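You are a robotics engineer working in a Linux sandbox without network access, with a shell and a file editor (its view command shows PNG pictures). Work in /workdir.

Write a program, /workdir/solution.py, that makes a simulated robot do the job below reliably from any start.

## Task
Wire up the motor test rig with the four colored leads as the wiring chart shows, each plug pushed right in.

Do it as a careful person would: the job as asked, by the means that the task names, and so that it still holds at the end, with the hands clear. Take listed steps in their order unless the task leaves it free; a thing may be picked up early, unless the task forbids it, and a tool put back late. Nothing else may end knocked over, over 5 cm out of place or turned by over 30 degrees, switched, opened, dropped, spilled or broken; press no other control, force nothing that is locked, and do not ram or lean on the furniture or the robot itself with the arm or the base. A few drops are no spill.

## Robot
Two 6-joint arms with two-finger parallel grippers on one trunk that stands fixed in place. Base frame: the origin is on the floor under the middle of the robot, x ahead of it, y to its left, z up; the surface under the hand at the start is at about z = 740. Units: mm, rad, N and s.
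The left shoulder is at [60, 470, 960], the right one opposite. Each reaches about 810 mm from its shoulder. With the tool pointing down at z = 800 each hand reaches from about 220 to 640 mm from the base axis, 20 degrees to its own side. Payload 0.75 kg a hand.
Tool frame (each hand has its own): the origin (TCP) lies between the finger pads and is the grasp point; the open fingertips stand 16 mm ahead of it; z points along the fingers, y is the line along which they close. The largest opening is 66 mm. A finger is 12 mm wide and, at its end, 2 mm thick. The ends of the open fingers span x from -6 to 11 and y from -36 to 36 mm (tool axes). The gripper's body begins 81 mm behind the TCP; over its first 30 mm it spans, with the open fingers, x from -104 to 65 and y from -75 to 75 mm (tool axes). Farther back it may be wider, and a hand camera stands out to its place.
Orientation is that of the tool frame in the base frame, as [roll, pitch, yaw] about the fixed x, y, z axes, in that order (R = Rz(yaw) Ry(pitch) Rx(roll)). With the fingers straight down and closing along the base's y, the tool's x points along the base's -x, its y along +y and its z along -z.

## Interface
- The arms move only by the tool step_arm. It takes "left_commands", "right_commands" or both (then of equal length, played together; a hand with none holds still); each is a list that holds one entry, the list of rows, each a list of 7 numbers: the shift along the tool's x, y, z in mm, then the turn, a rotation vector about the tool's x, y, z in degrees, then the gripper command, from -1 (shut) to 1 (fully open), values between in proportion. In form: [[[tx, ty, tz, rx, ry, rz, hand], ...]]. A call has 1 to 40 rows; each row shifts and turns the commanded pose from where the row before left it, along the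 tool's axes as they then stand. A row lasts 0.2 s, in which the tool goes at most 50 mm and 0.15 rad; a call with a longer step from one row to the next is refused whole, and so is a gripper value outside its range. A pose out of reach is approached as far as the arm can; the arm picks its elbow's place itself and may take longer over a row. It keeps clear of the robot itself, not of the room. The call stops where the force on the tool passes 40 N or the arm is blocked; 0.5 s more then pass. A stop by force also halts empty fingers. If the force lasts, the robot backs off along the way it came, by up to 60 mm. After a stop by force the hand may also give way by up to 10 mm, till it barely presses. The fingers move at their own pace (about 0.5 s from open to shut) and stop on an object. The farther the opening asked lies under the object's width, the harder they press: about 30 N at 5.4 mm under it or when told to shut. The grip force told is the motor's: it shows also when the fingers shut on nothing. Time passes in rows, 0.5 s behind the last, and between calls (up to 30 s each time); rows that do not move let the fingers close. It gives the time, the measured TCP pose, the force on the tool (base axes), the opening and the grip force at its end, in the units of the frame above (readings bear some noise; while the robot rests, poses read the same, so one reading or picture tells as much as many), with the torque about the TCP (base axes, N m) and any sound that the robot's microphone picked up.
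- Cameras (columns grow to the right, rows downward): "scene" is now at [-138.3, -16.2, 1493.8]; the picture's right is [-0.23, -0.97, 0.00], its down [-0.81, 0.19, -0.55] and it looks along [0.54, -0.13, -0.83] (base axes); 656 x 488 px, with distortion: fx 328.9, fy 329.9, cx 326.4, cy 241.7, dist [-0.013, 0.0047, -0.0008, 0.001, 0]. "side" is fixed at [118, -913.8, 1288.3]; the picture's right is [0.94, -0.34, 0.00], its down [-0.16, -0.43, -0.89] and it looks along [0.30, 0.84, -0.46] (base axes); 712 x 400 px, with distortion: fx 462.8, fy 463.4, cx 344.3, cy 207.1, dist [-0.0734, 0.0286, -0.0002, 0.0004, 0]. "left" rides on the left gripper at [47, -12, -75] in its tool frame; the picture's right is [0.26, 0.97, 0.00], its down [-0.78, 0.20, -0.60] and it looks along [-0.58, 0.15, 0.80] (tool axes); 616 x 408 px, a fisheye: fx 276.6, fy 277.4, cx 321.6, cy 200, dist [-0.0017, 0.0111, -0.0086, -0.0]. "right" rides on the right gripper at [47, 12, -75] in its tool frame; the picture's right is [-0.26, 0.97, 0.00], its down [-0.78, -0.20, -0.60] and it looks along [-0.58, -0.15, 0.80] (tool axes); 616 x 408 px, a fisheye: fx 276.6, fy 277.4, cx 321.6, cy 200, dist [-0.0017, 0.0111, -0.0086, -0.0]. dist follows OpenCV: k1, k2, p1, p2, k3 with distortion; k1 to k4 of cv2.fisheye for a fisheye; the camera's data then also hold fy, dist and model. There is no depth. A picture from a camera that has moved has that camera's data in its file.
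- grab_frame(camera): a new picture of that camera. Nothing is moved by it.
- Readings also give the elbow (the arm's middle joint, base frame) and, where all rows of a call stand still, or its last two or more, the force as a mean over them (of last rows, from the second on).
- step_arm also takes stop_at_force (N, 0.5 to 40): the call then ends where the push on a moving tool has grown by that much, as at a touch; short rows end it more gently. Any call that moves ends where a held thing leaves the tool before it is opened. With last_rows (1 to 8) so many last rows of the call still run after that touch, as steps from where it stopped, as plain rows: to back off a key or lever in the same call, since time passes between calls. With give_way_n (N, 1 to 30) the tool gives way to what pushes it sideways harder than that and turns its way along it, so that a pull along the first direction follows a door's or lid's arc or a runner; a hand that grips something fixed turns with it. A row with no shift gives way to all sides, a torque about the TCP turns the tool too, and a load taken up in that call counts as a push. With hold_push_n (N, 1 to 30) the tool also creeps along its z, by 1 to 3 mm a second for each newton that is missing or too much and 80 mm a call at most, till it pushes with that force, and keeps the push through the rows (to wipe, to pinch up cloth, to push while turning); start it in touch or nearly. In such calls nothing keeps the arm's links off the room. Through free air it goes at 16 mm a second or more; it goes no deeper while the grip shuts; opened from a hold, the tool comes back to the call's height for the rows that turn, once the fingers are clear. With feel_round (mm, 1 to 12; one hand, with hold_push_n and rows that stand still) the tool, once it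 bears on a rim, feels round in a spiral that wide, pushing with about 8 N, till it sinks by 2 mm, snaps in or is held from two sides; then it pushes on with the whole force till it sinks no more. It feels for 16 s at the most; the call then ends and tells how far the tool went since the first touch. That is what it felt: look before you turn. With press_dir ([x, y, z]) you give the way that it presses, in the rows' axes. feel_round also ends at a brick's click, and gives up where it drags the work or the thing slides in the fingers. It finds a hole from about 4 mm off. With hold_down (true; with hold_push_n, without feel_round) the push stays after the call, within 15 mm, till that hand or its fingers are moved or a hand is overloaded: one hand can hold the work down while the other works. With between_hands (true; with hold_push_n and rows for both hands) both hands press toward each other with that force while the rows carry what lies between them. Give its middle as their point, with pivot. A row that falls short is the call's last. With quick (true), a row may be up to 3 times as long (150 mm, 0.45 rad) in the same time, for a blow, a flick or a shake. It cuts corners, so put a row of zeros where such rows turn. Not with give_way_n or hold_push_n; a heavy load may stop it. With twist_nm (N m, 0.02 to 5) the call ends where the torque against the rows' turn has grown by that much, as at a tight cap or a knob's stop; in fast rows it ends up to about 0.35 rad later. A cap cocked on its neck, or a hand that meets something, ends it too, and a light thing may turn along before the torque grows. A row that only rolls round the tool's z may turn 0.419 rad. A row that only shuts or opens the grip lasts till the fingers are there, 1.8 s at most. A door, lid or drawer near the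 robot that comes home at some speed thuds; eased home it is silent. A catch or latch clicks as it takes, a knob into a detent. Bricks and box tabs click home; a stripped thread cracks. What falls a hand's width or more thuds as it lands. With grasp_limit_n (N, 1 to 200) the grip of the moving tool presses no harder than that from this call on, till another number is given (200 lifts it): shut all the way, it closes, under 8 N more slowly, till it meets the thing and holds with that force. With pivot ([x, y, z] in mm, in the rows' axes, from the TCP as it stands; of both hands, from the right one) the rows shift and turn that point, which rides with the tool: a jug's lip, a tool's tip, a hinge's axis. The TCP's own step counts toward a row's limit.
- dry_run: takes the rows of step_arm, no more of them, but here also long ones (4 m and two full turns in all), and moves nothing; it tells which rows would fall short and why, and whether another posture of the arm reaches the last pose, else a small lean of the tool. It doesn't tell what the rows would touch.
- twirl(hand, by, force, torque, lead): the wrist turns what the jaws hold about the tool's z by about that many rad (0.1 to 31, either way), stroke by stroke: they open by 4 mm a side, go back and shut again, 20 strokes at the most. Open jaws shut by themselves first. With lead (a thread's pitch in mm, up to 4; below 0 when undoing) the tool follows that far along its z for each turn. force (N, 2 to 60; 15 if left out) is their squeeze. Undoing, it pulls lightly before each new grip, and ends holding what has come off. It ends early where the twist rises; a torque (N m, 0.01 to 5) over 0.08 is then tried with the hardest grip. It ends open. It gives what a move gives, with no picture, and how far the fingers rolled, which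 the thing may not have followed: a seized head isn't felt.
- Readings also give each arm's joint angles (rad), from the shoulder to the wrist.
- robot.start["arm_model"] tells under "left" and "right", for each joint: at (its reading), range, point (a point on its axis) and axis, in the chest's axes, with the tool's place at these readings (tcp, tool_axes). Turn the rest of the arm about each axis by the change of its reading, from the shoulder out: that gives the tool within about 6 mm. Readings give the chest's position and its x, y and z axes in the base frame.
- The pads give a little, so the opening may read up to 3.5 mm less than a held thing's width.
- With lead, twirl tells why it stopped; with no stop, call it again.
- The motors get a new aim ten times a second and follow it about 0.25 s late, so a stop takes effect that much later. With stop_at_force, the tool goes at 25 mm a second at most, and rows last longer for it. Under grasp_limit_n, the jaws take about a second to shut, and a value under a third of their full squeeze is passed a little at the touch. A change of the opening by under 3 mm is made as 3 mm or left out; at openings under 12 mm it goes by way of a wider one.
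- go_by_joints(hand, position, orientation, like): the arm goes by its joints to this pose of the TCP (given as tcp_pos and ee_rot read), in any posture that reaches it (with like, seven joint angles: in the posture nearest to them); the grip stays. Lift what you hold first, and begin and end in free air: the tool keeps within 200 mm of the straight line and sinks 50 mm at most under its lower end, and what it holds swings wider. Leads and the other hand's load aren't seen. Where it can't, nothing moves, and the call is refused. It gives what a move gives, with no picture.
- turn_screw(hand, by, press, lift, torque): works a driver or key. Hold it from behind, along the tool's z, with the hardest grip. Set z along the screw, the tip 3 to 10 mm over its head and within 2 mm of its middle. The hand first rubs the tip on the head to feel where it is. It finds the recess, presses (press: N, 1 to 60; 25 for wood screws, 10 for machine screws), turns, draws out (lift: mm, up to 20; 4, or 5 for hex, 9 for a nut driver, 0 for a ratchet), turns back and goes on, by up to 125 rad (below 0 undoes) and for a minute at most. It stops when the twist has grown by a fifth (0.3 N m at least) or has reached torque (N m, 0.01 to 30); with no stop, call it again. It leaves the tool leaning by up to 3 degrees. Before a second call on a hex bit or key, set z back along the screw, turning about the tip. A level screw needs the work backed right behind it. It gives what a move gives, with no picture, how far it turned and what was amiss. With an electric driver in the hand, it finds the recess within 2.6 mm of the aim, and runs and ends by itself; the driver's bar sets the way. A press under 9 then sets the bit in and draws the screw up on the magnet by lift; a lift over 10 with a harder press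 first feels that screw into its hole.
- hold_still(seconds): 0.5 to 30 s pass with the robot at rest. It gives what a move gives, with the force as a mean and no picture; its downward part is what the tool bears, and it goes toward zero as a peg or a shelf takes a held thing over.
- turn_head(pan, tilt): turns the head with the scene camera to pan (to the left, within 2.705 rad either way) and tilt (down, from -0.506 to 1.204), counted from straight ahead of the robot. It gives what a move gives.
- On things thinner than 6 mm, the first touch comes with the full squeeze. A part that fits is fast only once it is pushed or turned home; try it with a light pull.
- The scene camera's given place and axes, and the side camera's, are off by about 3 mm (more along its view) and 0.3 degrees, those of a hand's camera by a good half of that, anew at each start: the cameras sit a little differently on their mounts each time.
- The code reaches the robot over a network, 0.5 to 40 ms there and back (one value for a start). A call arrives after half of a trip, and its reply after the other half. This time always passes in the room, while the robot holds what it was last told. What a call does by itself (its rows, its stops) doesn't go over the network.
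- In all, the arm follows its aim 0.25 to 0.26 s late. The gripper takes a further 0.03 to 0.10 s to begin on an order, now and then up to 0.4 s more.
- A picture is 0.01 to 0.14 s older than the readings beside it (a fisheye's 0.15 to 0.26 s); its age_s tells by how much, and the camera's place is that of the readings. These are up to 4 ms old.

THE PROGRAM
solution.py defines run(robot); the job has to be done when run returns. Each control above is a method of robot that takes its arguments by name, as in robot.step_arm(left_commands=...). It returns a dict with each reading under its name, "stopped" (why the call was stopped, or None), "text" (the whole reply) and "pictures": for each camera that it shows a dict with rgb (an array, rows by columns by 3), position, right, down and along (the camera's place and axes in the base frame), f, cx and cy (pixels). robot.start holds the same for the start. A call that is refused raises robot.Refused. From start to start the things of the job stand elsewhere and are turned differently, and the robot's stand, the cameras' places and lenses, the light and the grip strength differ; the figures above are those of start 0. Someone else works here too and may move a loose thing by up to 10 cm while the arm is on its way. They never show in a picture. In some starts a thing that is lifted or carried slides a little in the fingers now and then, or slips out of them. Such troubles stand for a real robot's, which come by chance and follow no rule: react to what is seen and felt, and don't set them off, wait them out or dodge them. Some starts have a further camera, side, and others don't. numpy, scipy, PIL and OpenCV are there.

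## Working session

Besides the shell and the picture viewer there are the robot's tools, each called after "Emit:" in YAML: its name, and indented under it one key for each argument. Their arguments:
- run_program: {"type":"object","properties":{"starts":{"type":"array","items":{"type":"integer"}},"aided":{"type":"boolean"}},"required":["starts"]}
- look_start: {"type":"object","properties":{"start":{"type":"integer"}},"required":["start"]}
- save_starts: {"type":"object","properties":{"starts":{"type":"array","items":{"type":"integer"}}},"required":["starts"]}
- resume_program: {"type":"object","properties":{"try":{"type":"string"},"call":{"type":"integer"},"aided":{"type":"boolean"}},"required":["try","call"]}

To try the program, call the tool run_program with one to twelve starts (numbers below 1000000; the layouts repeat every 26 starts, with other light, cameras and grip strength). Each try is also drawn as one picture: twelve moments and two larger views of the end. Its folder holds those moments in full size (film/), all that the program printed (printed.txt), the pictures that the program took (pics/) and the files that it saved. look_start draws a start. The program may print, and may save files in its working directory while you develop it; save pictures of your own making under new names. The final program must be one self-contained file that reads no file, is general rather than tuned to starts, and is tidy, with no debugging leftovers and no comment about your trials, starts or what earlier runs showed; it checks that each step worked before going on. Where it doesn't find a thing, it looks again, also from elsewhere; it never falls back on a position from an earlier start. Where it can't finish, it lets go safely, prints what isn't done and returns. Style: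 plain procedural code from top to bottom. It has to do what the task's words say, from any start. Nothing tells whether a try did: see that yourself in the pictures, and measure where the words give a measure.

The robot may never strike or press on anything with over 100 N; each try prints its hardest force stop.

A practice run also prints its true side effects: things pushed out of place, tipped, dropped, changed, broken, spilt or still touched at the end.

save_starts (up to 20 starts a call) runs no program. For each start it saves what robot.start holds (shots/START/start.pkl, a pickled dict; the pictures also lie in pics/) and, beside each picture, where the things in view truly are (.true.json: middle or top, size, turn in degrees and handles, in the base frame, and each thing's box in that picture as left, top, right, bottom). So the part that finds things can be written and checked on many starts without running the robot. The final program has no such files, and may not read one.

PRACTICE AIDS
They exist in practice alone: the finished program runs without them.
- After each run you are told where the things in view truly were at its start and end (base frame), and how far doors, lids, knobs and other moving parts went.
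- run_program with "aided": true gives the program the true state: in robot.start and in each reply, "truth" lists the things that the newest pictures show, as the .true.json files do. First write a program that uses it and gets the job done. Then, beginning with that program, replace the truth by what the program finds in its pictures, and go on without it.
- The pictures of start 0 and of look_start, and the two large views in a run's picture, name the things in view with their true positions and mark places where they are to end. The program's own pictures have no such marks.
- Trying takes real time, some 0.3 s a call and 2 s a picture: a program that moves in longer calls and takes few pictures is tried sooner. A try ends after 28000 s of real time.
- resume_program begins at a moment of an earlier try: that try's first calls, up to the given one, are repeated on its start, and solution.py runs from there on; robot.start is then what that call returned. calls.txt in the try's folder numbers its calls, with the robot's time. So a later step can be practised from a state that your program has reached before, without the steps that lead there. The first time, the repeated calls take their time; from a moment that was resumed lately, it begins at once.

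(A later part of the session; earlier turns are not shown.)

```bash
cd /workdir && cat src/a_base.py src/b_arm.py
```

```text
"""Wires up the motor test rig as its wiring chart shows.

The head camera reads the chart and finds the three boxes and the loose plugs. Each plug is
taken by the hand that reaches it, or laid down for the other hand, aimed at its socket with
the hand's camera and pushed straight in till it snaps. Units: mm, rad and N.
"""
import itertools
from types import SimpleNamespace
import pickle  #D

import cv2
import numpy as np
from scipy.ndimage import gaussian_filter1d
from scipy.spatial.transform import Rotation
np.set_printoptions(precision=1, suppress=True, linewidth=200)  #D

TABLE = 740.0
UP = np.array([0, 0, 1.0])
HANDS = {'left': 1, 'right': -1}

# Weights of red, green and blue under which a thing is brighter than what surrounds it.
BRIGHT = np.array([0.3, 0.5, 0.2])
PALE = np.array([0, 0.5, 0.5])
TINT = {'red': np.array([0.7, -0.7, 0]), 'blue': np.array([-0.6, 0, 0.6]),
        'yellow': np.array([0.6, 0, -0.6]), 'black': -BRIGHT}

# A box's frame lies at the foot of the middle of its face: x into the box, y left, z up.
# The sockets are listed from left to right, as on the chart: y, radius and tint of the disc.
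BOXES = {
    'supply': dict(half=65, foot=-0.5, top=108.8, height=112,
                   sockets={'-': (22, 9.9, -BRIGHT), '+': (-22, 9.45, TINT['red'])}),
    'controller': dict(half=100, foot=1.0, top=82.2, height=98,
                       sockets={'IN+': (72, 9.45, TINT['red']), 'IN-': (28, 9.9, -BRIGHT),
                                'OUT A': (-28, 9.3, BRIGHT), 'OUT B': (-72, 9.3, BRIGHT)}),
    'motor': dict(half=65, foot=2.6, top=70.6, height=132,
                  sockets={'M1': (22, 9.4, PALE), 'M2': (-22, 9.4, PALE)}),
}
BOX_DEPTH = 130
SOCKET_HEIGHT = 40.0
SOCKETS = [(box, label) for box in BOXES for label in BOXES[box]['sockets']]

# A plug's frame lies in the middle of its square body, with x along the pin.
PLUG_HALF = 5.5
PLUG_FRONT = 15.0
PIN = 18.0

OPEN = 26.0      # opening of the fingers around a plug
HELD = 10.0      # opening read with a plug between the fingers
HOVER = 120.0    # height above a plug from which it is first looked at
OVER_SOCKET = np.array([-50, 0, 125.0])   # place of the hand from which it sees a box's face


# ---------------------------------------------------------------- geometry

def rot(vector):
    return Rotation.from_rotvec(vector).as_matrix()


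def rot_y(angle):
    c, s = np.cos(angle), np.sin(angle)
    return np.array([[c, 0, s], [0, 1, 0], [-s, 0, c]])


def rot_z(angle):
    c, s = np.cos(angle), np.sin(angle)
    return np.array([[c, -s, 0], [s, c, 0], [0, 0, 1]])


def rotvec(R):
    return Rotation.from_matrix(R).as_rotvec()


def heading_of(R):
    return np.arctan2(R[1, 0], R[0, 0])


def wrap(angle):
    return (angle + np.pi) % (2 * np.pi) - np.pi


def unit(v):
    return v / (np.linalg.norm(v, axis=-1, keepdims=True) + 1e-9)


def ramp(value, low, high):
    return np.clip((value - low) / (high - low), 0, 1)


def grid(xs, ys, zs):
    return np.array(list(itertools.product(xs, ys, zs)), float)


def tool_axes(heading, tilt, roll=0.0):
    """Fingers down, then tilted forward, rolled about the forward line and turned to heading."""
    c, s = np.cos(roll), np.sin(roll)
    return rot_z(heading) @ np.array([[1, 0, 0], [0, c, -s], [0, s, c]]) @ rot_y(np.pi - tilt)


def tool_angles(R):
    heading, roll, pitch = Rotation.from_matrix(R @ rot_y(np.pi)).as_euler('ZXY')
    return np.array([heading, -pitch, roll])


def socket_offset(socket):
    return np.array([0, BOXES[socket[0]]['sockets'][socket[1]][0], SOCKET_HEIGHT])


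def socket_pose(rig, socket):
    p, R = rig.boxes[socket[0]]
    return p + R @ socket_offset(socket), R


def finger_points(opening, side):
    """Points on the outline of one finger, in the tool's frame."""
    points = []
    for up in np.linspace(0, 96, 9):
        wide = min(5 + 0.38 * up, 27)
        inner, outer = opening / 2 + 0.09 * up, opening / 2 + min(2 + 0.5 * up, 30)
        points.append(grid([2.5 - wide, 2.5, 2.5 + wide], [side * inner, side * outer], [18 - up]))
    return np.vstack(points)


HAND_POINTS = np.vstack([
    finger_points(OPEN, 1), finger_points(OPEN, -1),
    grid([-30, 30], np.linspace(-75, 75, 9), [-81]),
    grid(np.linspace(-115, -40, 5), [-22, 0, 22], [-85]),
    grid([45, 65], [-22, 0, 22], [-65])])
HAND_AND_PLUG_POINTS = np.vstack([HAND_POINTS, grid([-34, -20, 25], [0], [12, 34])])


# ---------------------------------------------------------------- the arms

def make_arm(start, hand):
    model = start['arm_model'][hand]
    points = np.array(model['point'] + [model['tcp']]) @ np.array(start['chest axes'])
    shoulder, elbow, wrist, tcp = points[[1, 3, 5, 7]] + start['chest position']
    return SimpleNamespace(
        shoulder=shoulder, links=np.linalg.norm([elbow - shoulder, wrist - elbow, tcp - wrist], axis=1),
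        # By how much each joint's command leads it once it moves backward or forward.
        lead=np.array([[-3, -24, -9, -5, -5, -6], [3, 14, 6, 5, 5, 6]]) * 1e-3,
        command=None, grip=1.0, parked=False)


def joints_for(arm, p, R):
    """Waist, shoulder, elbow, forearm roll, wrist pitch and wrist roll for a pose of the tool."""
    upper, fore, tool = arm.links
    w = p - tool * R[:, 2] - arm.shoulder
    waist = np.arctan2(w[1], w[0])
    elbow = np.arccos(np.clip((w @ w - upper ** 2 - fore ** 2) / (2 * upper * fore), -1, 1))
    shoulder = (np.arctan2(np.hypot(w[0], w[1]), w[2])
                - np.arctan2(fore * np.sin(elbow), upper + fore * np.cos(elbow)))
    M = (rot_z(waist) @ rot_y(shoulder + elbow)).T @ R
    return np.array([waist, shoulder, elbow, np.arctan2(M[1, 2], M[0, 2]),
                     np.arccos(np.clip(M[2, 2], -1, 1)), np.arctan2(M[2, 1], -M[2, 0])])


def pose_for(arm, q):
    upper = rot_z(q[0]) @ rot_y(q[1])
    fore = upper @ rot_y(q[2])
    tool = fore @ rot_z(q[3]) @ rot_y(q[4]) @ rot_z(q[5])
    return arm.shoulder + arm.links @ np.array([upper[:, 2], fore[:, 2], tool[:, 2]]), tool


def leeway(arm, p, R):
    """How far a pose is from the arm's limits and its singular postures; below 0 it won't do."""
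    q = joints_for(arm, p, R)
    reach = np.linalg.norm(p - arm.links[2] * R[:, 2] - arm.shoulder)
    return min((arm.links[0] + arm.links[1] - 14 - reach) / 100, (reach - 190) / 100,
               q[4] - 0.2, 2.0 - q[4], 1.6 - abs(q[3]), 2.9 - abs(q[5]))


def clearance(rig, p, R, points=HAND_POINTS):
    """Distance from the hand to the boxes, the supply's knob and the plugs that are in."""
    blocks = [(name, (0, -b['half'], -50), (BOX_DEPTH, b['half'], b['height']))
              for name, b in BOXES.items()]
    blocks.append(('supply', (-12, -52, 80), (0, -28, 104)))
    blocks += [(s[0], socket_offset(s) - (45, 6, 6), socket_offset(s) + (0, 6, 6)) for s in rig.filled]
    placed = points @ R.T + p
    local = {name: (placed - at) @ axes for name, (at, axes) in rig.boxes.items()}
    least = np.inf
    for name, low, high in blocks:
        out = np.maximum(low - local[name], local[name] - high)
        inside = np.minimum(out.max(1), 0)
        least = min(least, (np.linalg.norm(np.maximum(out, 0), axis=1) + inside).min())
    return least


def measured(bot, hand):
    return (np.array(bot.reply[hand + '_tcp_pos'], float),
            Rotation.from_euler('xyz', bot.reply[hand + '_ee_rot']).as_matrix())


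def force_on(bot, hand):
    return np.array(bot.reply.get(hand + '_mean force', bot.reply[hand + '_contact_force']))


def holds_plug(bot, hand):
    return bot.arms[hand].grip < -0.9 and bot.reply[hand + '_opening'] > HELD - 3


def send(bot, hand, poses, still=0, step=35.0):
    """Commands the tool through the poses, then rests; False if the robot stopped on the way."""
    arm = bot.arms[hand]
    arm.parked = False
    track = [arm.command]
    for p, R in poses:
        p0, R0 = track[-1]
        turn = rotvec(R0.T @ R)
        n = int(np.ceil(max(np.linalg.norm(p - p0) / step, np.linalg.norm(turn) / 0.13, 0.5)))
        track += [(p0 + (p - p0) * i / n, R0 @ rot(turn * i / n)) for i in range(1, n + 1)]
    track += [track[-1]] * still
    for first in range(0, len(track) - 1, 40):
        part = track[first:first + 41]
        rows = [np.r_[(p - p0) @ R0, np.degrees(rotvec(R0.T @ R)), arm.grip].tolist()
                for (p0, R0), (p, R) in zip(part, part[1:])]
        bot.reply = bot.robot.step_arm(**{hand + '_commands': [rows]})
        arm.command = part[-1]
        extra = [l for l in bot.reply['text'].split('\n') if not l.startswith(('left', 'right', 'chest', 'head ', 't:', 'stops so'))]  #D
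        if extra: print('   !', hand, round(bot.reply['t']), extra)  #D
        if bot.reply['stopped']:
            arm.command = measured(bot, hand)
            return False
    return True


def set_fingers(bot, hand, opening):
    bot.arms[hand].grip = opening / 33 - 1
    return send(bot, hand, [], still=4)


def nudge(bot, hand, p, R, free=True, still=0):
    """A short, exact move: each joint's command leads by what the joint's friction takes."""
    arm = bot.arms[hand]
    now, goal = joints_for(arm, *measured(bot, hand)), joints_for(arm, p, R)
    way = wrap(goal - now)
    lead = np.clip(wrap(joints_for(arm, *arm.command) - now), *arm.lead)
    aim = goal + np.where(way > 0.001, arm.lead[1], np.where(way < -0.001, arm.lead[0], lead))
    done = send(bot, hand, [pose_for(arm, aim)], still, step=20)
    if done and free:
        lead = wrap(aim - joints_for(arm, *measured(bot, hand)))
        for j in np.flatnonzero(np.abs(way) > 0.002):
            edge = int(way[j] > 0)
            gain = 0.6 if j in (1, 2) else 0.3
            arm.lead[edge, j] += gain * np.clip(lead[j] - arm.lead[edge, j], -0.012, 0.012)
        arm.lead[1] = np.maximum(arm.lead[1], arm.lead[0])
    return done


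def settle(bot, hand, p, R, within=1.5, tries=3):
    for _ in range(tries):
        if not nudge(bot, hand, p, R):
            return False
        if np.linalg.norm(measured(bot, hand)[0] - p) < within:
            break
    return True


def path_through(stations):
    """Close-set poses through stations given as x, y, z, heading, tilt and roll."""
    poses = []
    for a, b in zip(stations, stations[1:]):
        n = int(np.ceil(max(np.linalg.norm((b - a)[:3]) / 32, np.linalg.norm((b - a)[3:]) / 0.11) - 0.01))
        poses += [(s[:3], tool_axes(*s[3:])) for s in np.linspace(a, b, n + 1)[1:]]
    return poses


def travel(bot, rig, hand, p, R):
    """Goes to a pose in free air by the lowest way that keeps off the boxes and the arm's limits."""
    arm = bot.arms[hand]
    points = HAND_AND_PLUG_POINTS if holds_plug(bot, hand) else HAND_POINTS

    def station(p, R):
        angles, waist = tool_angles(R), joints_for(arm, p, R)[0]
        return np.r_[p, waist + wrap(angles[0] - waist), angles[1:]]

    def margin(p, R):
        return min(leeway(arm, p, R) + 0.05, (clearance(rig, p, R, points) - 18) / 100)

    begin, end = station(*arm.command), station(p, R)
    enough = min(0, margin(*arm.command), margin(p, R)) - 0.01
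    best = None
    for height, tilt in itertools.product((85, 130, 185, 240), (None, 0.15, 0.0, 0.4)):
        over = np.array([begin, end])
        over[:, 2] = np.maximum(over[:, 2], TABLE + height)
        middle = [] if tilt is None else [np.r_[np.mean(over, 0)[:4], tilt, 0]]
        poses = path_through([begin, over[0], *middle, over[1], end]) or [(p, R)]
        worst = min(margin(*pose) for pose in poses)
        if best is None or worst > best[0]:
            best = worst, poses
        if worst >= enough:
            break
    if best[0] < enough or height > 130 or tilt is not None: print('   path', hand, round(best[0], 2), round(enough, 2), height, tilt)  #D
    return send(bot, hand, best[1])


def park(bot, rig, hand):
    """Takes the hand out of the head camera's view and out of the other hand's way."""
    arm = bot.arms[hand]
    if arm.parked:
        return
    pose = np.array([290, 430 * HANDS[hand], 1000.0]), tool_axes(0, 0.1)
    if rig.boxes:
        arm.parked = travel(bot, rig, hand, *pose)
    else:
        arm.parked = send(bot, hand, [pose], step=45)
```

```bash
cd /workdir && cat src/c_see.py
```

```text
# ---------------------------------------------------------------- pictures

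def look(bot, camera):
    """A picture taken at rest, with the camera's pose and the part that no finger hides."""
    bot.reply = bot.robot.hold_still(seconds=0.5)
    picture = bot.robot.grab_frame(camera=camera)['pictures'][camera]
    bot.log.append(dict(camera=camera, picture=picture, reply={k: v for k, v in bot.reply.items() if k not in ('pictures', 'text')}, tag=bot.tag))  #D
    return make_view(bot, camera, picture)


def make_view(bot, camera, picture):
    u, _, v = np.linalg.svd(np.array([picture['right'], picture['down'], picture['along']]).T)
    view = dict(picture, R=u @ v, p=np.array(picture['position'], float),
                image=picture['rgb'].astype(np.float32))
    clear = np.zeros(view['image'].shape[:2], np.float32)
    clear[3:-3, 3:-3] = 1
    if camera in HANDS:
        rows, columns = np.indices(clear.shape)
        clear[np.hypot(columns - view['cx'], rows - view['cy']) > 295] = 0
        p, R = view['tool'] = measured(bot, camera)
        for side in (1, -1):
            outline = project(view, finger_points(bot.reply[camera + '_opening'], side) @ R.T + p)
            cv2.fillConvexPoly(clear, cv2.convexHull(outline.astype(np.int32)), 0)
    view['clear'] = clear
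    return view


def project(view, points):
    x, y, z = np.moveaxis((points - view['p']) @ view['R'], -1, 0)
    k = view['dist']
    if view['model'] == 'fisheye':
        r = np.hypot(x, y) + 1e-9
        angle = np.arctan2(r, z)
        t = np.minimum(angle * angle, 2)
        scale = angle * (1 + t * (k[0] + t * (k[1] + t * (k[2] + t * k[3])))) / r
        u, v = x * scale, y * scale
    else:
        a, b = x / z, y / z
        r = a * a + b * b
        scale = 1 + r * (k[0] + r * (k[1] + r * k[4]))
        u = a * scale + 2 * k[2] * a * b + k[3] * (r + 2 * a * a)
        v = b * scale + k[2] * (r + 2 * b * b) + 2 * k[3] * a * b
    return np.stack([view['f'] * u + view['cx'], view['fy'] * v + view['cy']], -1)


def sample(image, pixels, mode=cv2.INTER_LINEAR):
    pixels = pixels.astype(np.float32)
    return cv2.remap(image, pixels[..., 0], pixels[..., 1], mode, borderMode=cv2.BORDER_REPLICATE)


# An outline is an array with a row for each point on it: the point, the edge's direction,
# the outward direction and the tint of the inside.

def line(a, b, outward, tint, step=4.0):
    a, b = np.array(a, float), np.array(b, float)
    n = int(np.linalg.norm(b - a) / step) + 1
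    return np.hstack([np.linspace(a, b, n), np.tile(np.r_[unit(b - a), outward, tint], (n, 1))])


def ring(middle, radius, tint, n):
    angle = np.arange(n) * 2 * np.pi / n
    outward = np.stack([0 * angle, np.cos(angle), np.sin(angle)], 1)
    return np.hstack([middle + radius * outward, np.cross([1, 0, 0], outward), outward,
                      np.tile(tint, (n, 1))])


def outline_pixels(view, outline, p, R):
    points = outline[:, :3] @ R.T + p
    pixels = project(view, points)
    along = unit(project(view, points + outline[:, 3:6] @ R.T) - pixels)
    normal = np.stack([-along[:, 1], along[:, 0]], 1)
    outward = project(view, points + outline[:, 6:9] @ R.T) - pixels
    return pixels, normal * np.sign(np.sum(normal * outward, 1))[:, None]


def best_shift(view, outline, p, R, shifts, blur, soft, masked=True):
    """The shift with which the outline meets the picture's edges best: score and new place."""
    if blur not in view:
        image = cv2.GaussianBlur(view['image'], (0, 0), blur)
        view[blur] = [cv2.Sobel(image, -1, dx, 1 - dx, scale=blur / 8) for dx in (1, 0)]
    normal = outline_pixels(view, outline, p, R)[1]
    pixels = project(view, (outline[:, :3] @ R.T + p)[:, None] + shifts)
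    a, b = (np.einsum('ijk,ik->ij', sample(slope, pixels), outline[:, 9:]) for slope in view[blur])
    match = -(a * normal[:, :1] + b * normal[:, 1:]) / np.sqrt(a * a + b * b + soft ** 2)
    scores = np.mean(match * sample(view['clear'], pixels) if masked else match, 0)
    return scores.max(), p + shifts[np.argmax(scores)]


def edge_offsets(view, outline, pixels, normal, reach):
    """For each point of the outline, the way to the nearest strong edge and a weight for it."""
    way = np.arange(-reach - 3, reach + 3.01, 0.25)
    strip = sample(view['image'], pixels[:, None] + way[:, None] * normal[:, None], cv2.INTER_CUBIC)
    profile = np.einsum('ijk,ik->ij', strip, outline[:, 9:])
    fall, way = -4 * gaussian_filter1d(profile, 3, axis=1, order=1)[:, 12:-12], way[12:-12]
    rows, last = np.arange(len(fall)), len(way) - 1
    k = np.argmax(fall * np.exp(-0.5 * (way / reach) ** 2), 1)
    for _ in range(4):
        k = np.clip(k, 1, last - 1)
        k = k + np.argmax([fall[rows, k + d] for d in (-1, 0, 1)], 0) - 1
    found = (k > 0) & (k < last)
    k = np.clip(k, 1, last - 1)
    a, b, c = (fall[rows, k + d] for d in (-1, 0, 1))
    peak = np.clip(0.5 * (a - c) / np.minimum(a - 2 * b + c, -1e-6), -1, 1)
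    return way[k] + 0.25 * peak, found * ramp(b, 1, 3)


def fit_outline(view, outline, place, sigma, reaches, masked=True):
    """Moves an outline onto the picture's edges.

    place(x) gives the pose for the free values x, which are expected within sigma of zero.
    Returns the pose and the share of the visible outline that lies on an edge.
    """
    sigma = np.array(sigma, float)
    x = np.zeros(len(sigma))

    def miss(x):
        p, R = place(x)
        return np.sum((project(view, outline[:, :3] @ R.T + p) - goal) * normal, 1)

    for reach in reaches:
        pixels, normal = outline_pixels(view, outline, *place(x))
        offsets, weight = edge_offsets(view, outline, pixels, normal, reach)
        seen = sample(view['clear'], pixels[None])[0] if masked else np.ones(len(pixels))
        goal = pixels + offsets[:, None] * normal
        for _ in range(4):
            r = miss(x)
            slopes = np.stack([(miss(x + d) - r) * 1e3 for d in np.diag(sigma * 1e-3)], 1)
            w = seen * weight / (1 + (4 * r / reach) ** 2) ** 2
            x -= sigma * np.linalg.solve(slopes.T @ (slopes * w[:, None]) + np.eye(len(x)),
                                         slopes.T @ (w * r) + x / sigma)
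    view.setdefault('dbg', []).append(dict(u=pixels, w0=seen * weight, r=miss(x)))  #D
    return (*place(x), np.sum(seen * weight * (np.abs(miss(x)) < 1)) / max(seen.sum(), len(seen) / 3))


# ---------------------------------------------------------------- boxes and sockets

def box_outline(name, with_lid=False):
    box = BOXES[name]
    half, foot, top = box['half'] - 6, box['foot'], box['top']
    parts = [ring((0, y, SOCKET_HEIGHT), radius, tint, 24) for y, radius, tint in box['sockets'].values()]
    parts += [line((0, -half, foot), (0, half, foot), -UP, -np.array([0, 0.6, 0.4])),
              line((0, -half, top), (0, half, top), UP, -BRIGHT)]
    if name == 'supply':   # its display
        parts += [line((0, -10, 76.1), (0, 51, 76.1), -UP, -BRIGHT),
                  line((0, -10, 101.5), (0, 51, 101.5), UP, -BRIGHT),
                  line((0, 54.1, 80), (0, 54.1, 98), (0, 1, 0), -BRIGHT),
                  line((0, -13.7, 80), (0, -13.7, 98), (0, -1, 0), -BRIGHT)]
    if with_lid:
        tint = np.array([0.5, 0, -0.5] if name == 'motor' else [0.4, -0.1, 0.5])
        parts += [line((6, side * box['half'], top), (BOX_DEPTH - 6, side * box['half'], top),
                       (0, side, 0), tint) for side in (1, -1)]
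    return np.vstack(parts)


def box_from_above(view, name, known=None):
    """Finds a box in the head camera's picture, near its known pose or on the whole table."""
    outline = box_outline(name, with_lid=True)
    if known:
        middle, headings = known[0], [heading_of(known[1])]
        shifts = grid(range(-12, 13, 3), range(-12, 13, 3), [0])
    else:
        middle, headings = np.array([520, 0, TABLE]), np.radians(range(-50, 51, 10))
        shifts = grid(range(-180, 181, 4), range(-480, 481, 4), [0])
    found = [(*best_shift(view, outline[::3], middle, rot_z(a), shifts, 1.2, 4), a) for a in headings]
    _, p, heading = max(found, key=lambda f: f[0])
    return fit_outline(view, outline, lambda x: (p + [x[0], x[1], 0], rot_z(heading + x[2])),
                       [10, 10, 0.2], [4, 3, 2, 1.5, 1.5])


def box_from_hand(view, name, p, R):
    """Finds a box's face in a hand camera's picture, near the given pose."""
    outline = box_outline(name)
    shifts = grid(range(-18, 19, 6), range(-24, 25, 2), range(-24, 25, 2)) @ R.T
    p = best_shift(view, outline, p, R, shifts, 2.0, 2)[1]
    middle = SOCKET_HEIGHT * UP

    def place(x):
        Q = rot(x[3:]) @ R
        return p + (R - Q) @ middle + x[:3], Q

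    return fit_outline(view, outline, place, [15, 15, 15, 0.06, 0.06, 0.06], [8, 6, 4, 3, 2, 1.5, 1.5])


def socket_from_hand(view, socket, p, R, span, depth):
    """Finds a socket's disc within span of p across the face and about depth along the sight."""
    _, radius, tint = BOXES[socket[0]]['sockets'][socket[1]]
    outline = ring(np.zeros(3), radius, tint, 48)
    across = np.arange(-span, span + 0.1, 0.7)
    p = best_shift(view, outline, p, R, grid([0], across, across) @ R.T, 1.2, 2, masked=False)[1]
    sight = (p - view['p']) / ((p - view['p']) @ R[:, 0])
    p, _, share = fit_outline(view, outline, lambda x: (p + R[:, 1:] @ x[:2] + sight * x[2], R),
                              [3, 3, depth], [3, 2, 1.5], masked=False)
    return p, share


# ---------------------------------------------------------------- plugs

def top_view(view, xs, ys, height):
    """The picture laid on a level plane: the places, their colours and which of them are seen."""
    places = np.stack(np.meshgrid(xs, ys, [height], indexing='ij'), -1)[:, :, 0]
    pixels = project(view, places)
    colours = sample(view['image'], pixels, cv2.INTER_CUBIC).clip(0, 255)
    return places, colours, sample(view['clear'], pixels) > 0.5


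def off_boxes(rig, places, margin):
    free = np.ones(places.shape[:2], bool)
    for name, (p, R) in rig.boxes.items():
        local = (places - p) @ R
        free &= (local[..., 0] < -margin) | (np.abs(local[..., 1]) > BOXES[name]['half'] + margin)
    return free


def colour_maps(colours, seen, step):
    """How much each place looks like each colour of lead, and like the green mat."""
    green = seen & (colours[..., 1] > 1.04 * colours[..., 0]) & (colours[..., 1] > 0.9 * colours[..., 2])
    green &= colours[..., 1] > 50
    mat = np.median(colours[green], 0) if green.sum() > 50 else np.array([130, 165, 140.0])
    r, g, b = np.moveaxis(np.log((colours + 10) / (mat + 10)), -1, 0).astype(np.float32)
    maps = {'red': ramp(r - np.maximum(g, b), 0.3, 1.0) * ramp(g - b, 0.5, 0.25),
            'yellow': ramp(g - b, 0.15, 0.65) * ramp(r - b, 0.3, 0.7),
            'blue': ramp(b - np.maximum(r, g), 0.15, 0.6) * ramp(b - r, 0.35, 0.8)}
    light = np.maximum(np.maximum(r, g), b)
    disc = cv2.getStructuringElement(cv2.MORPH_ELLIPSE, (int(22 / step) | 1,) * 2)
    dip = cv2.morphologyEx(light, cv2.MORPH_BLACKHAT, disc)
    coloured = np.max(list(maps.values()), 0)
    maps['black'] = ramp(dip, 0.2, 0.7) * ramp(light, -0.3, -0.6) * ramp(coloured, 0.6, 0.2)
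    maps['mat'] = (np.hypot(r - g, b - g) < 0.1) & (light > -0.7)
    return {name: (m * seen).astype(np.float32) for name, m in maps.items()}


def plug_kernel(heading, step):
    """A filter for a plug's body with the cable behind it and nothing beside or before it."""
    x, y = np.meshgrid(*[np.arange(-int(44 / step), int(44 / step) + 1) * step] * 2, indexing='ij')
    along = x * np.cos(heading) + y * np.sin(heading)
    aside = np.abs(y * np.cos(heading) - x * np.sin(heading))
    kernel = 0
    for weight, back, front, near, far in ((1, -14, 14, -9, 5.5), (-0.5, -22, 20, 9, 13), (-0.4, 19, 30, -9, 6),
                                           (0.3, -36, -17, -9, 2.5), (-0.2, -40, -22, 5, 9)):
        patch = (ramp(np.minimum(along - back, front - along), -step / 2, step / 2)
                 * ramp(np.minimum(aside - near, far - aside), -step / 2, step / 2))
        kernel = kernel + weight * patch / patch.sum()
    return kernel.astype(np.float32)


def plug_spots(places, likeness, step, count, penalty=0):
    """The best places for a plug in a colour map: score, place and heading."""
    headings = np.radians(range(-180, 180, 10))
    scores = np.array([cv2.filter2D(likeness, -1, plug_kernel(a, step), borderType=cv2.BORDER_CONSTANT)
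                       for a in headings])
    best, spots = scores.max(0) - penalty, []
    for _ in range(count):
        i, j = np.unravel_index(np.argmax(best), best.shape)
        heading = headings[np.argmax(scores[:, i, j])]
        spots.append(SimpleNamespace(score=best[i, j], p=places[i, j], heading=heading))
        local = (places - places[i, j]) @ rot_z(heading)
        best[(np.abs(local[..., 0] + 8) < 38) & (np.abs(local[..., 1]) < 10)] = -9
    return spots


def plug_outline(eye, colour, with_pin=True):
    """A plug's outline in its own frame, as seen from the eye."""
    tint, axes, parts = TINT[colour], np.eye(3), []
    size, rounding = np.array([PLUG_FRONT, PLUG_HALF, PLUG_HALF]), 1.5
    for k, si, sj in itertools.product(range(3), (1, -1), (1, -1)):
        i, j = (k + 1) % 3, (k + 2) % 3
        if (si * eye[i] > size[i]) == (sj * eye[j] > size[j]):
            continue
        corner = si * (size[i] - rounding) * axes[i] + sj * (size[j] - rounding) * axes[j]
        out = unit(np.cross(axes[k], eye - corner))
        out *= np.sign(out @ (si * axes[i] + sj * axes[j]))
        edge = corner + rounding * out
        if k == 0:
            parts.append(line(edge - 2 * axes[0], edge + 13 * axes[0], out, tint, 1))
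        elif corner[0] > 0 or k == 2:
            parts.append(line(edge - 3.3 * axes[k], edge + 3.3 * axes[k], out, tint, 0.8))
    aside, ahead = unit(np.cross(axes[0], eye)), axes[0]
    for out in (aside, -aside):
        parts.append(line(-18 * ahead + 3.75 * out, -26 * ahead + 2.7 * out, out, tint, 1))
    if with_pin:
        hidden = 4 * max(25 - eye[0], 1) / np.hypot(eye[1], eye[2])
        for out in (aside, -aside):
            parts.append(line(min(17 + hidden, 27) * ahead + 1.9 * out, 30 * ahead + 1.9 * out, out, -BRIGHT, 1))
        end = (PLUG_FRONT + PIN - 1.6) * ahead
        onward = unit(np.cross(aside, eye - end))
        onward *= np.sign(onward[0])
        for a in np.linspace(-0.7, 0.7, 7):
            out = onward * np.cos(a) + aside * np.sin(a)
            parts.append([np.r_[end + 1.6 * out, aside * np.cos(a) - onward * np.sin(a), out, -BRIGHT]])
    return np.vstack(parts)


def plug_on_table(view, colour, near, span):
    """Finds the loose plug of this colour that lies nearest to a place; None if there is none."""
    steps = np.arange(-span - 40, span + 40, 1.0)
    places, colours, seen = top_view(view, near[0] + steps, near[1] + steps, near[2])
    distance = np.linalg.norm(places - near, axis=-1)
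    for spot in plug_spots(places, colour_maps(colours, seen, 1.0)[colour], 1.0, 2, 0.3 * distance / span):
        sight = (spot.p - view['p']) / (spot.p - view['p'])[2]
        outline = plug_outline((view['p'] - spot.p) @ rot_z(spot.heading), colour)

        def place(x):
            return spot.p + [x[0], x[1], 0] + x[2] * sight, rot_z(spot.heading + x[3]) @ rot([x[4], x[5], 0])

        p, R, share = fit_outline(view, outline, place, [5, 5, 10, 0.2, 0.05, 0.03], [6, 4, 3, 2, 2, 1.5])
        print('   table %s %s %.0f score %.2f share %.2f' % (colour, p, np.degrees(heading_of(R)), spot.score, share))  #D
        if spot.score > 0.45 and share > 0.4:
            return SimpleNamespace(p=p, heading=heading_of(R))
    return None


def plug_in_hand(view, colour, held):
    """Measures the held plug's pose in the tool's frame anew, starting from the last one."""
    tcp, T = view['tool']
    p, R = tcp + T @ held[0], T @ held[1]
    outline = plug_outline((view['p'] - p) @ R, colour)
    shifts = grid(np.arange(-8, 8.1, 0.5), np.arange(-2, 2.1, 0.5), [0]) @ R.T
    p = best_shift(view, outline, p, R, shifts, 1.2, 2, masked=False)[1]
    p, R, share = fit_outline(view, outline, lambda x: (p + T @ x[:3], R @ rot(x[3:])),
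                              [3, 2, 3, 0.01, 0.05, 0.015], [5, 4, 3, 2, 2, 1.5], masked=False)
    return ((p - tcp) @ T, T.T @ R), share


def gap_at_socket(view, colour, p, R):
    """How far a plug stands out of the socket at p, and how well it is seen."""
    seat = p - PLUG_FRONT * R[:, 0]
    found = []
    for roll in np.radians(range(-30, 31, 15)):
        Q = R @ rot([roll, 0, 0])
        outline = plug_outline((view['p'] - seat) @ Q, colour, with_pin=False)
        shifts = grid(np.arange(-18, 3, 0.5), [-1, 0, 1], [0]) @ R.T
        found.append((*best_shift(view, outline, seat, Q, shifts, 1.2, 2), Q, outline))
    _, start, Q, outline = max(found, key=lambda f: f[0])
    middle, _, share = fit_outline(view, outline, lambda x: (start + R[:, :2] @ x[:2], Q @ rot([x[2], 0, x[3]])),
                                   [3, 1, 0.1, 0.03], [3, 2, 1.5])
    return (seat - middle) @ R[:, 0], share


# ---------------------------------------------------------------- the chart

def read_chart(view, rig):
    """The two sockets of each colour of lead, or None if the picture doesn't show them."""
    image = view['image']
    behind = project(view, rig.boxes['controller'][0] + [BOX_DEPTH, 0, 130])
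    r, g, b = np.moveaxis(np.log(image + 10), -1, 0)
    orange = ((r - b > 0.7) & (r - g > 0.25) & (g - b > 0.15)).astype(np.uint8)
    orange[int(behind[1]):] = 0
    orange = cv2.morphologyEx(cv2.morphologyEx(orange, cv2.MORPH_CLOSE, np.ones((3, 3))),
                              cv2.MORPH_OPEN, np.ones((5, 5)))
    blocks = [s for s in cv2.connectedComponentsWithStats(orange)[2][1:] if s[2] > 12 and s[3] > 10]
    for left, top, wide, high, _ in sorted(blocks, key=lambda s: abs(s[0] - behind[0])):
        # The wires drop from the terminals, which stand in a row left of the orange block's end.
        first = max(int(left - 3.3 * wide), 0)
        strip = np.log(image[top + int(0.65 * high):top + int(1.7 * high), first:left + wide] + 10)
        r, g, b = np.moveaxis(strip - np.percentile(strip, 70, axis=(0, 1)), -1, 0).astype(np.float32)
        likeness = {'red': r - g - np.abs(g - b), 'blue': b - r, 'yellow': np.minimum(r, g) - b,
                    'black': -np.maximum(np.maximum(r, g), b)}
        ends = []
        for colour, m in likeness.items():
            m = np.minimum(m, cv2.morphologyEx(m, cv2.MORPH_TOPHAT, np.ones((1, int(wide / 5) | 1))))
            upright = cv2.erode(cv2.dilate(m, np.ones((1, 2))), np.ones((int(0.4 * high), 1)), borderValue=0).max(0)
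            for _ in range(2):
                column = int(np.argmax(upright))
                ends.append((column, colour, upright[column]))
                upright[max(column - 3, 0):column + 4] = 0
        ends.sort()
        print('   chart', [(c, n, round(float(s), 2)) for c, n, s in ends])  #D
        wiring = {colour: [s for s, end in zip(SOCKETS, ends) if end[1] == colour] for colour in TINT}
        spacing = np.diff([end[0] for end in ends]) / wide
        in_pairs = np.all(np.abs(spacing[::2] - 0.32) < 0.13) and spacing[3] < min(spacing[1], spacing[5])
        if in_pairs and min(end[2] for end in ends) > 0.12 and all(a[0] != b[0] for a, b in wiring.values()):
            return wiring
    return None
```

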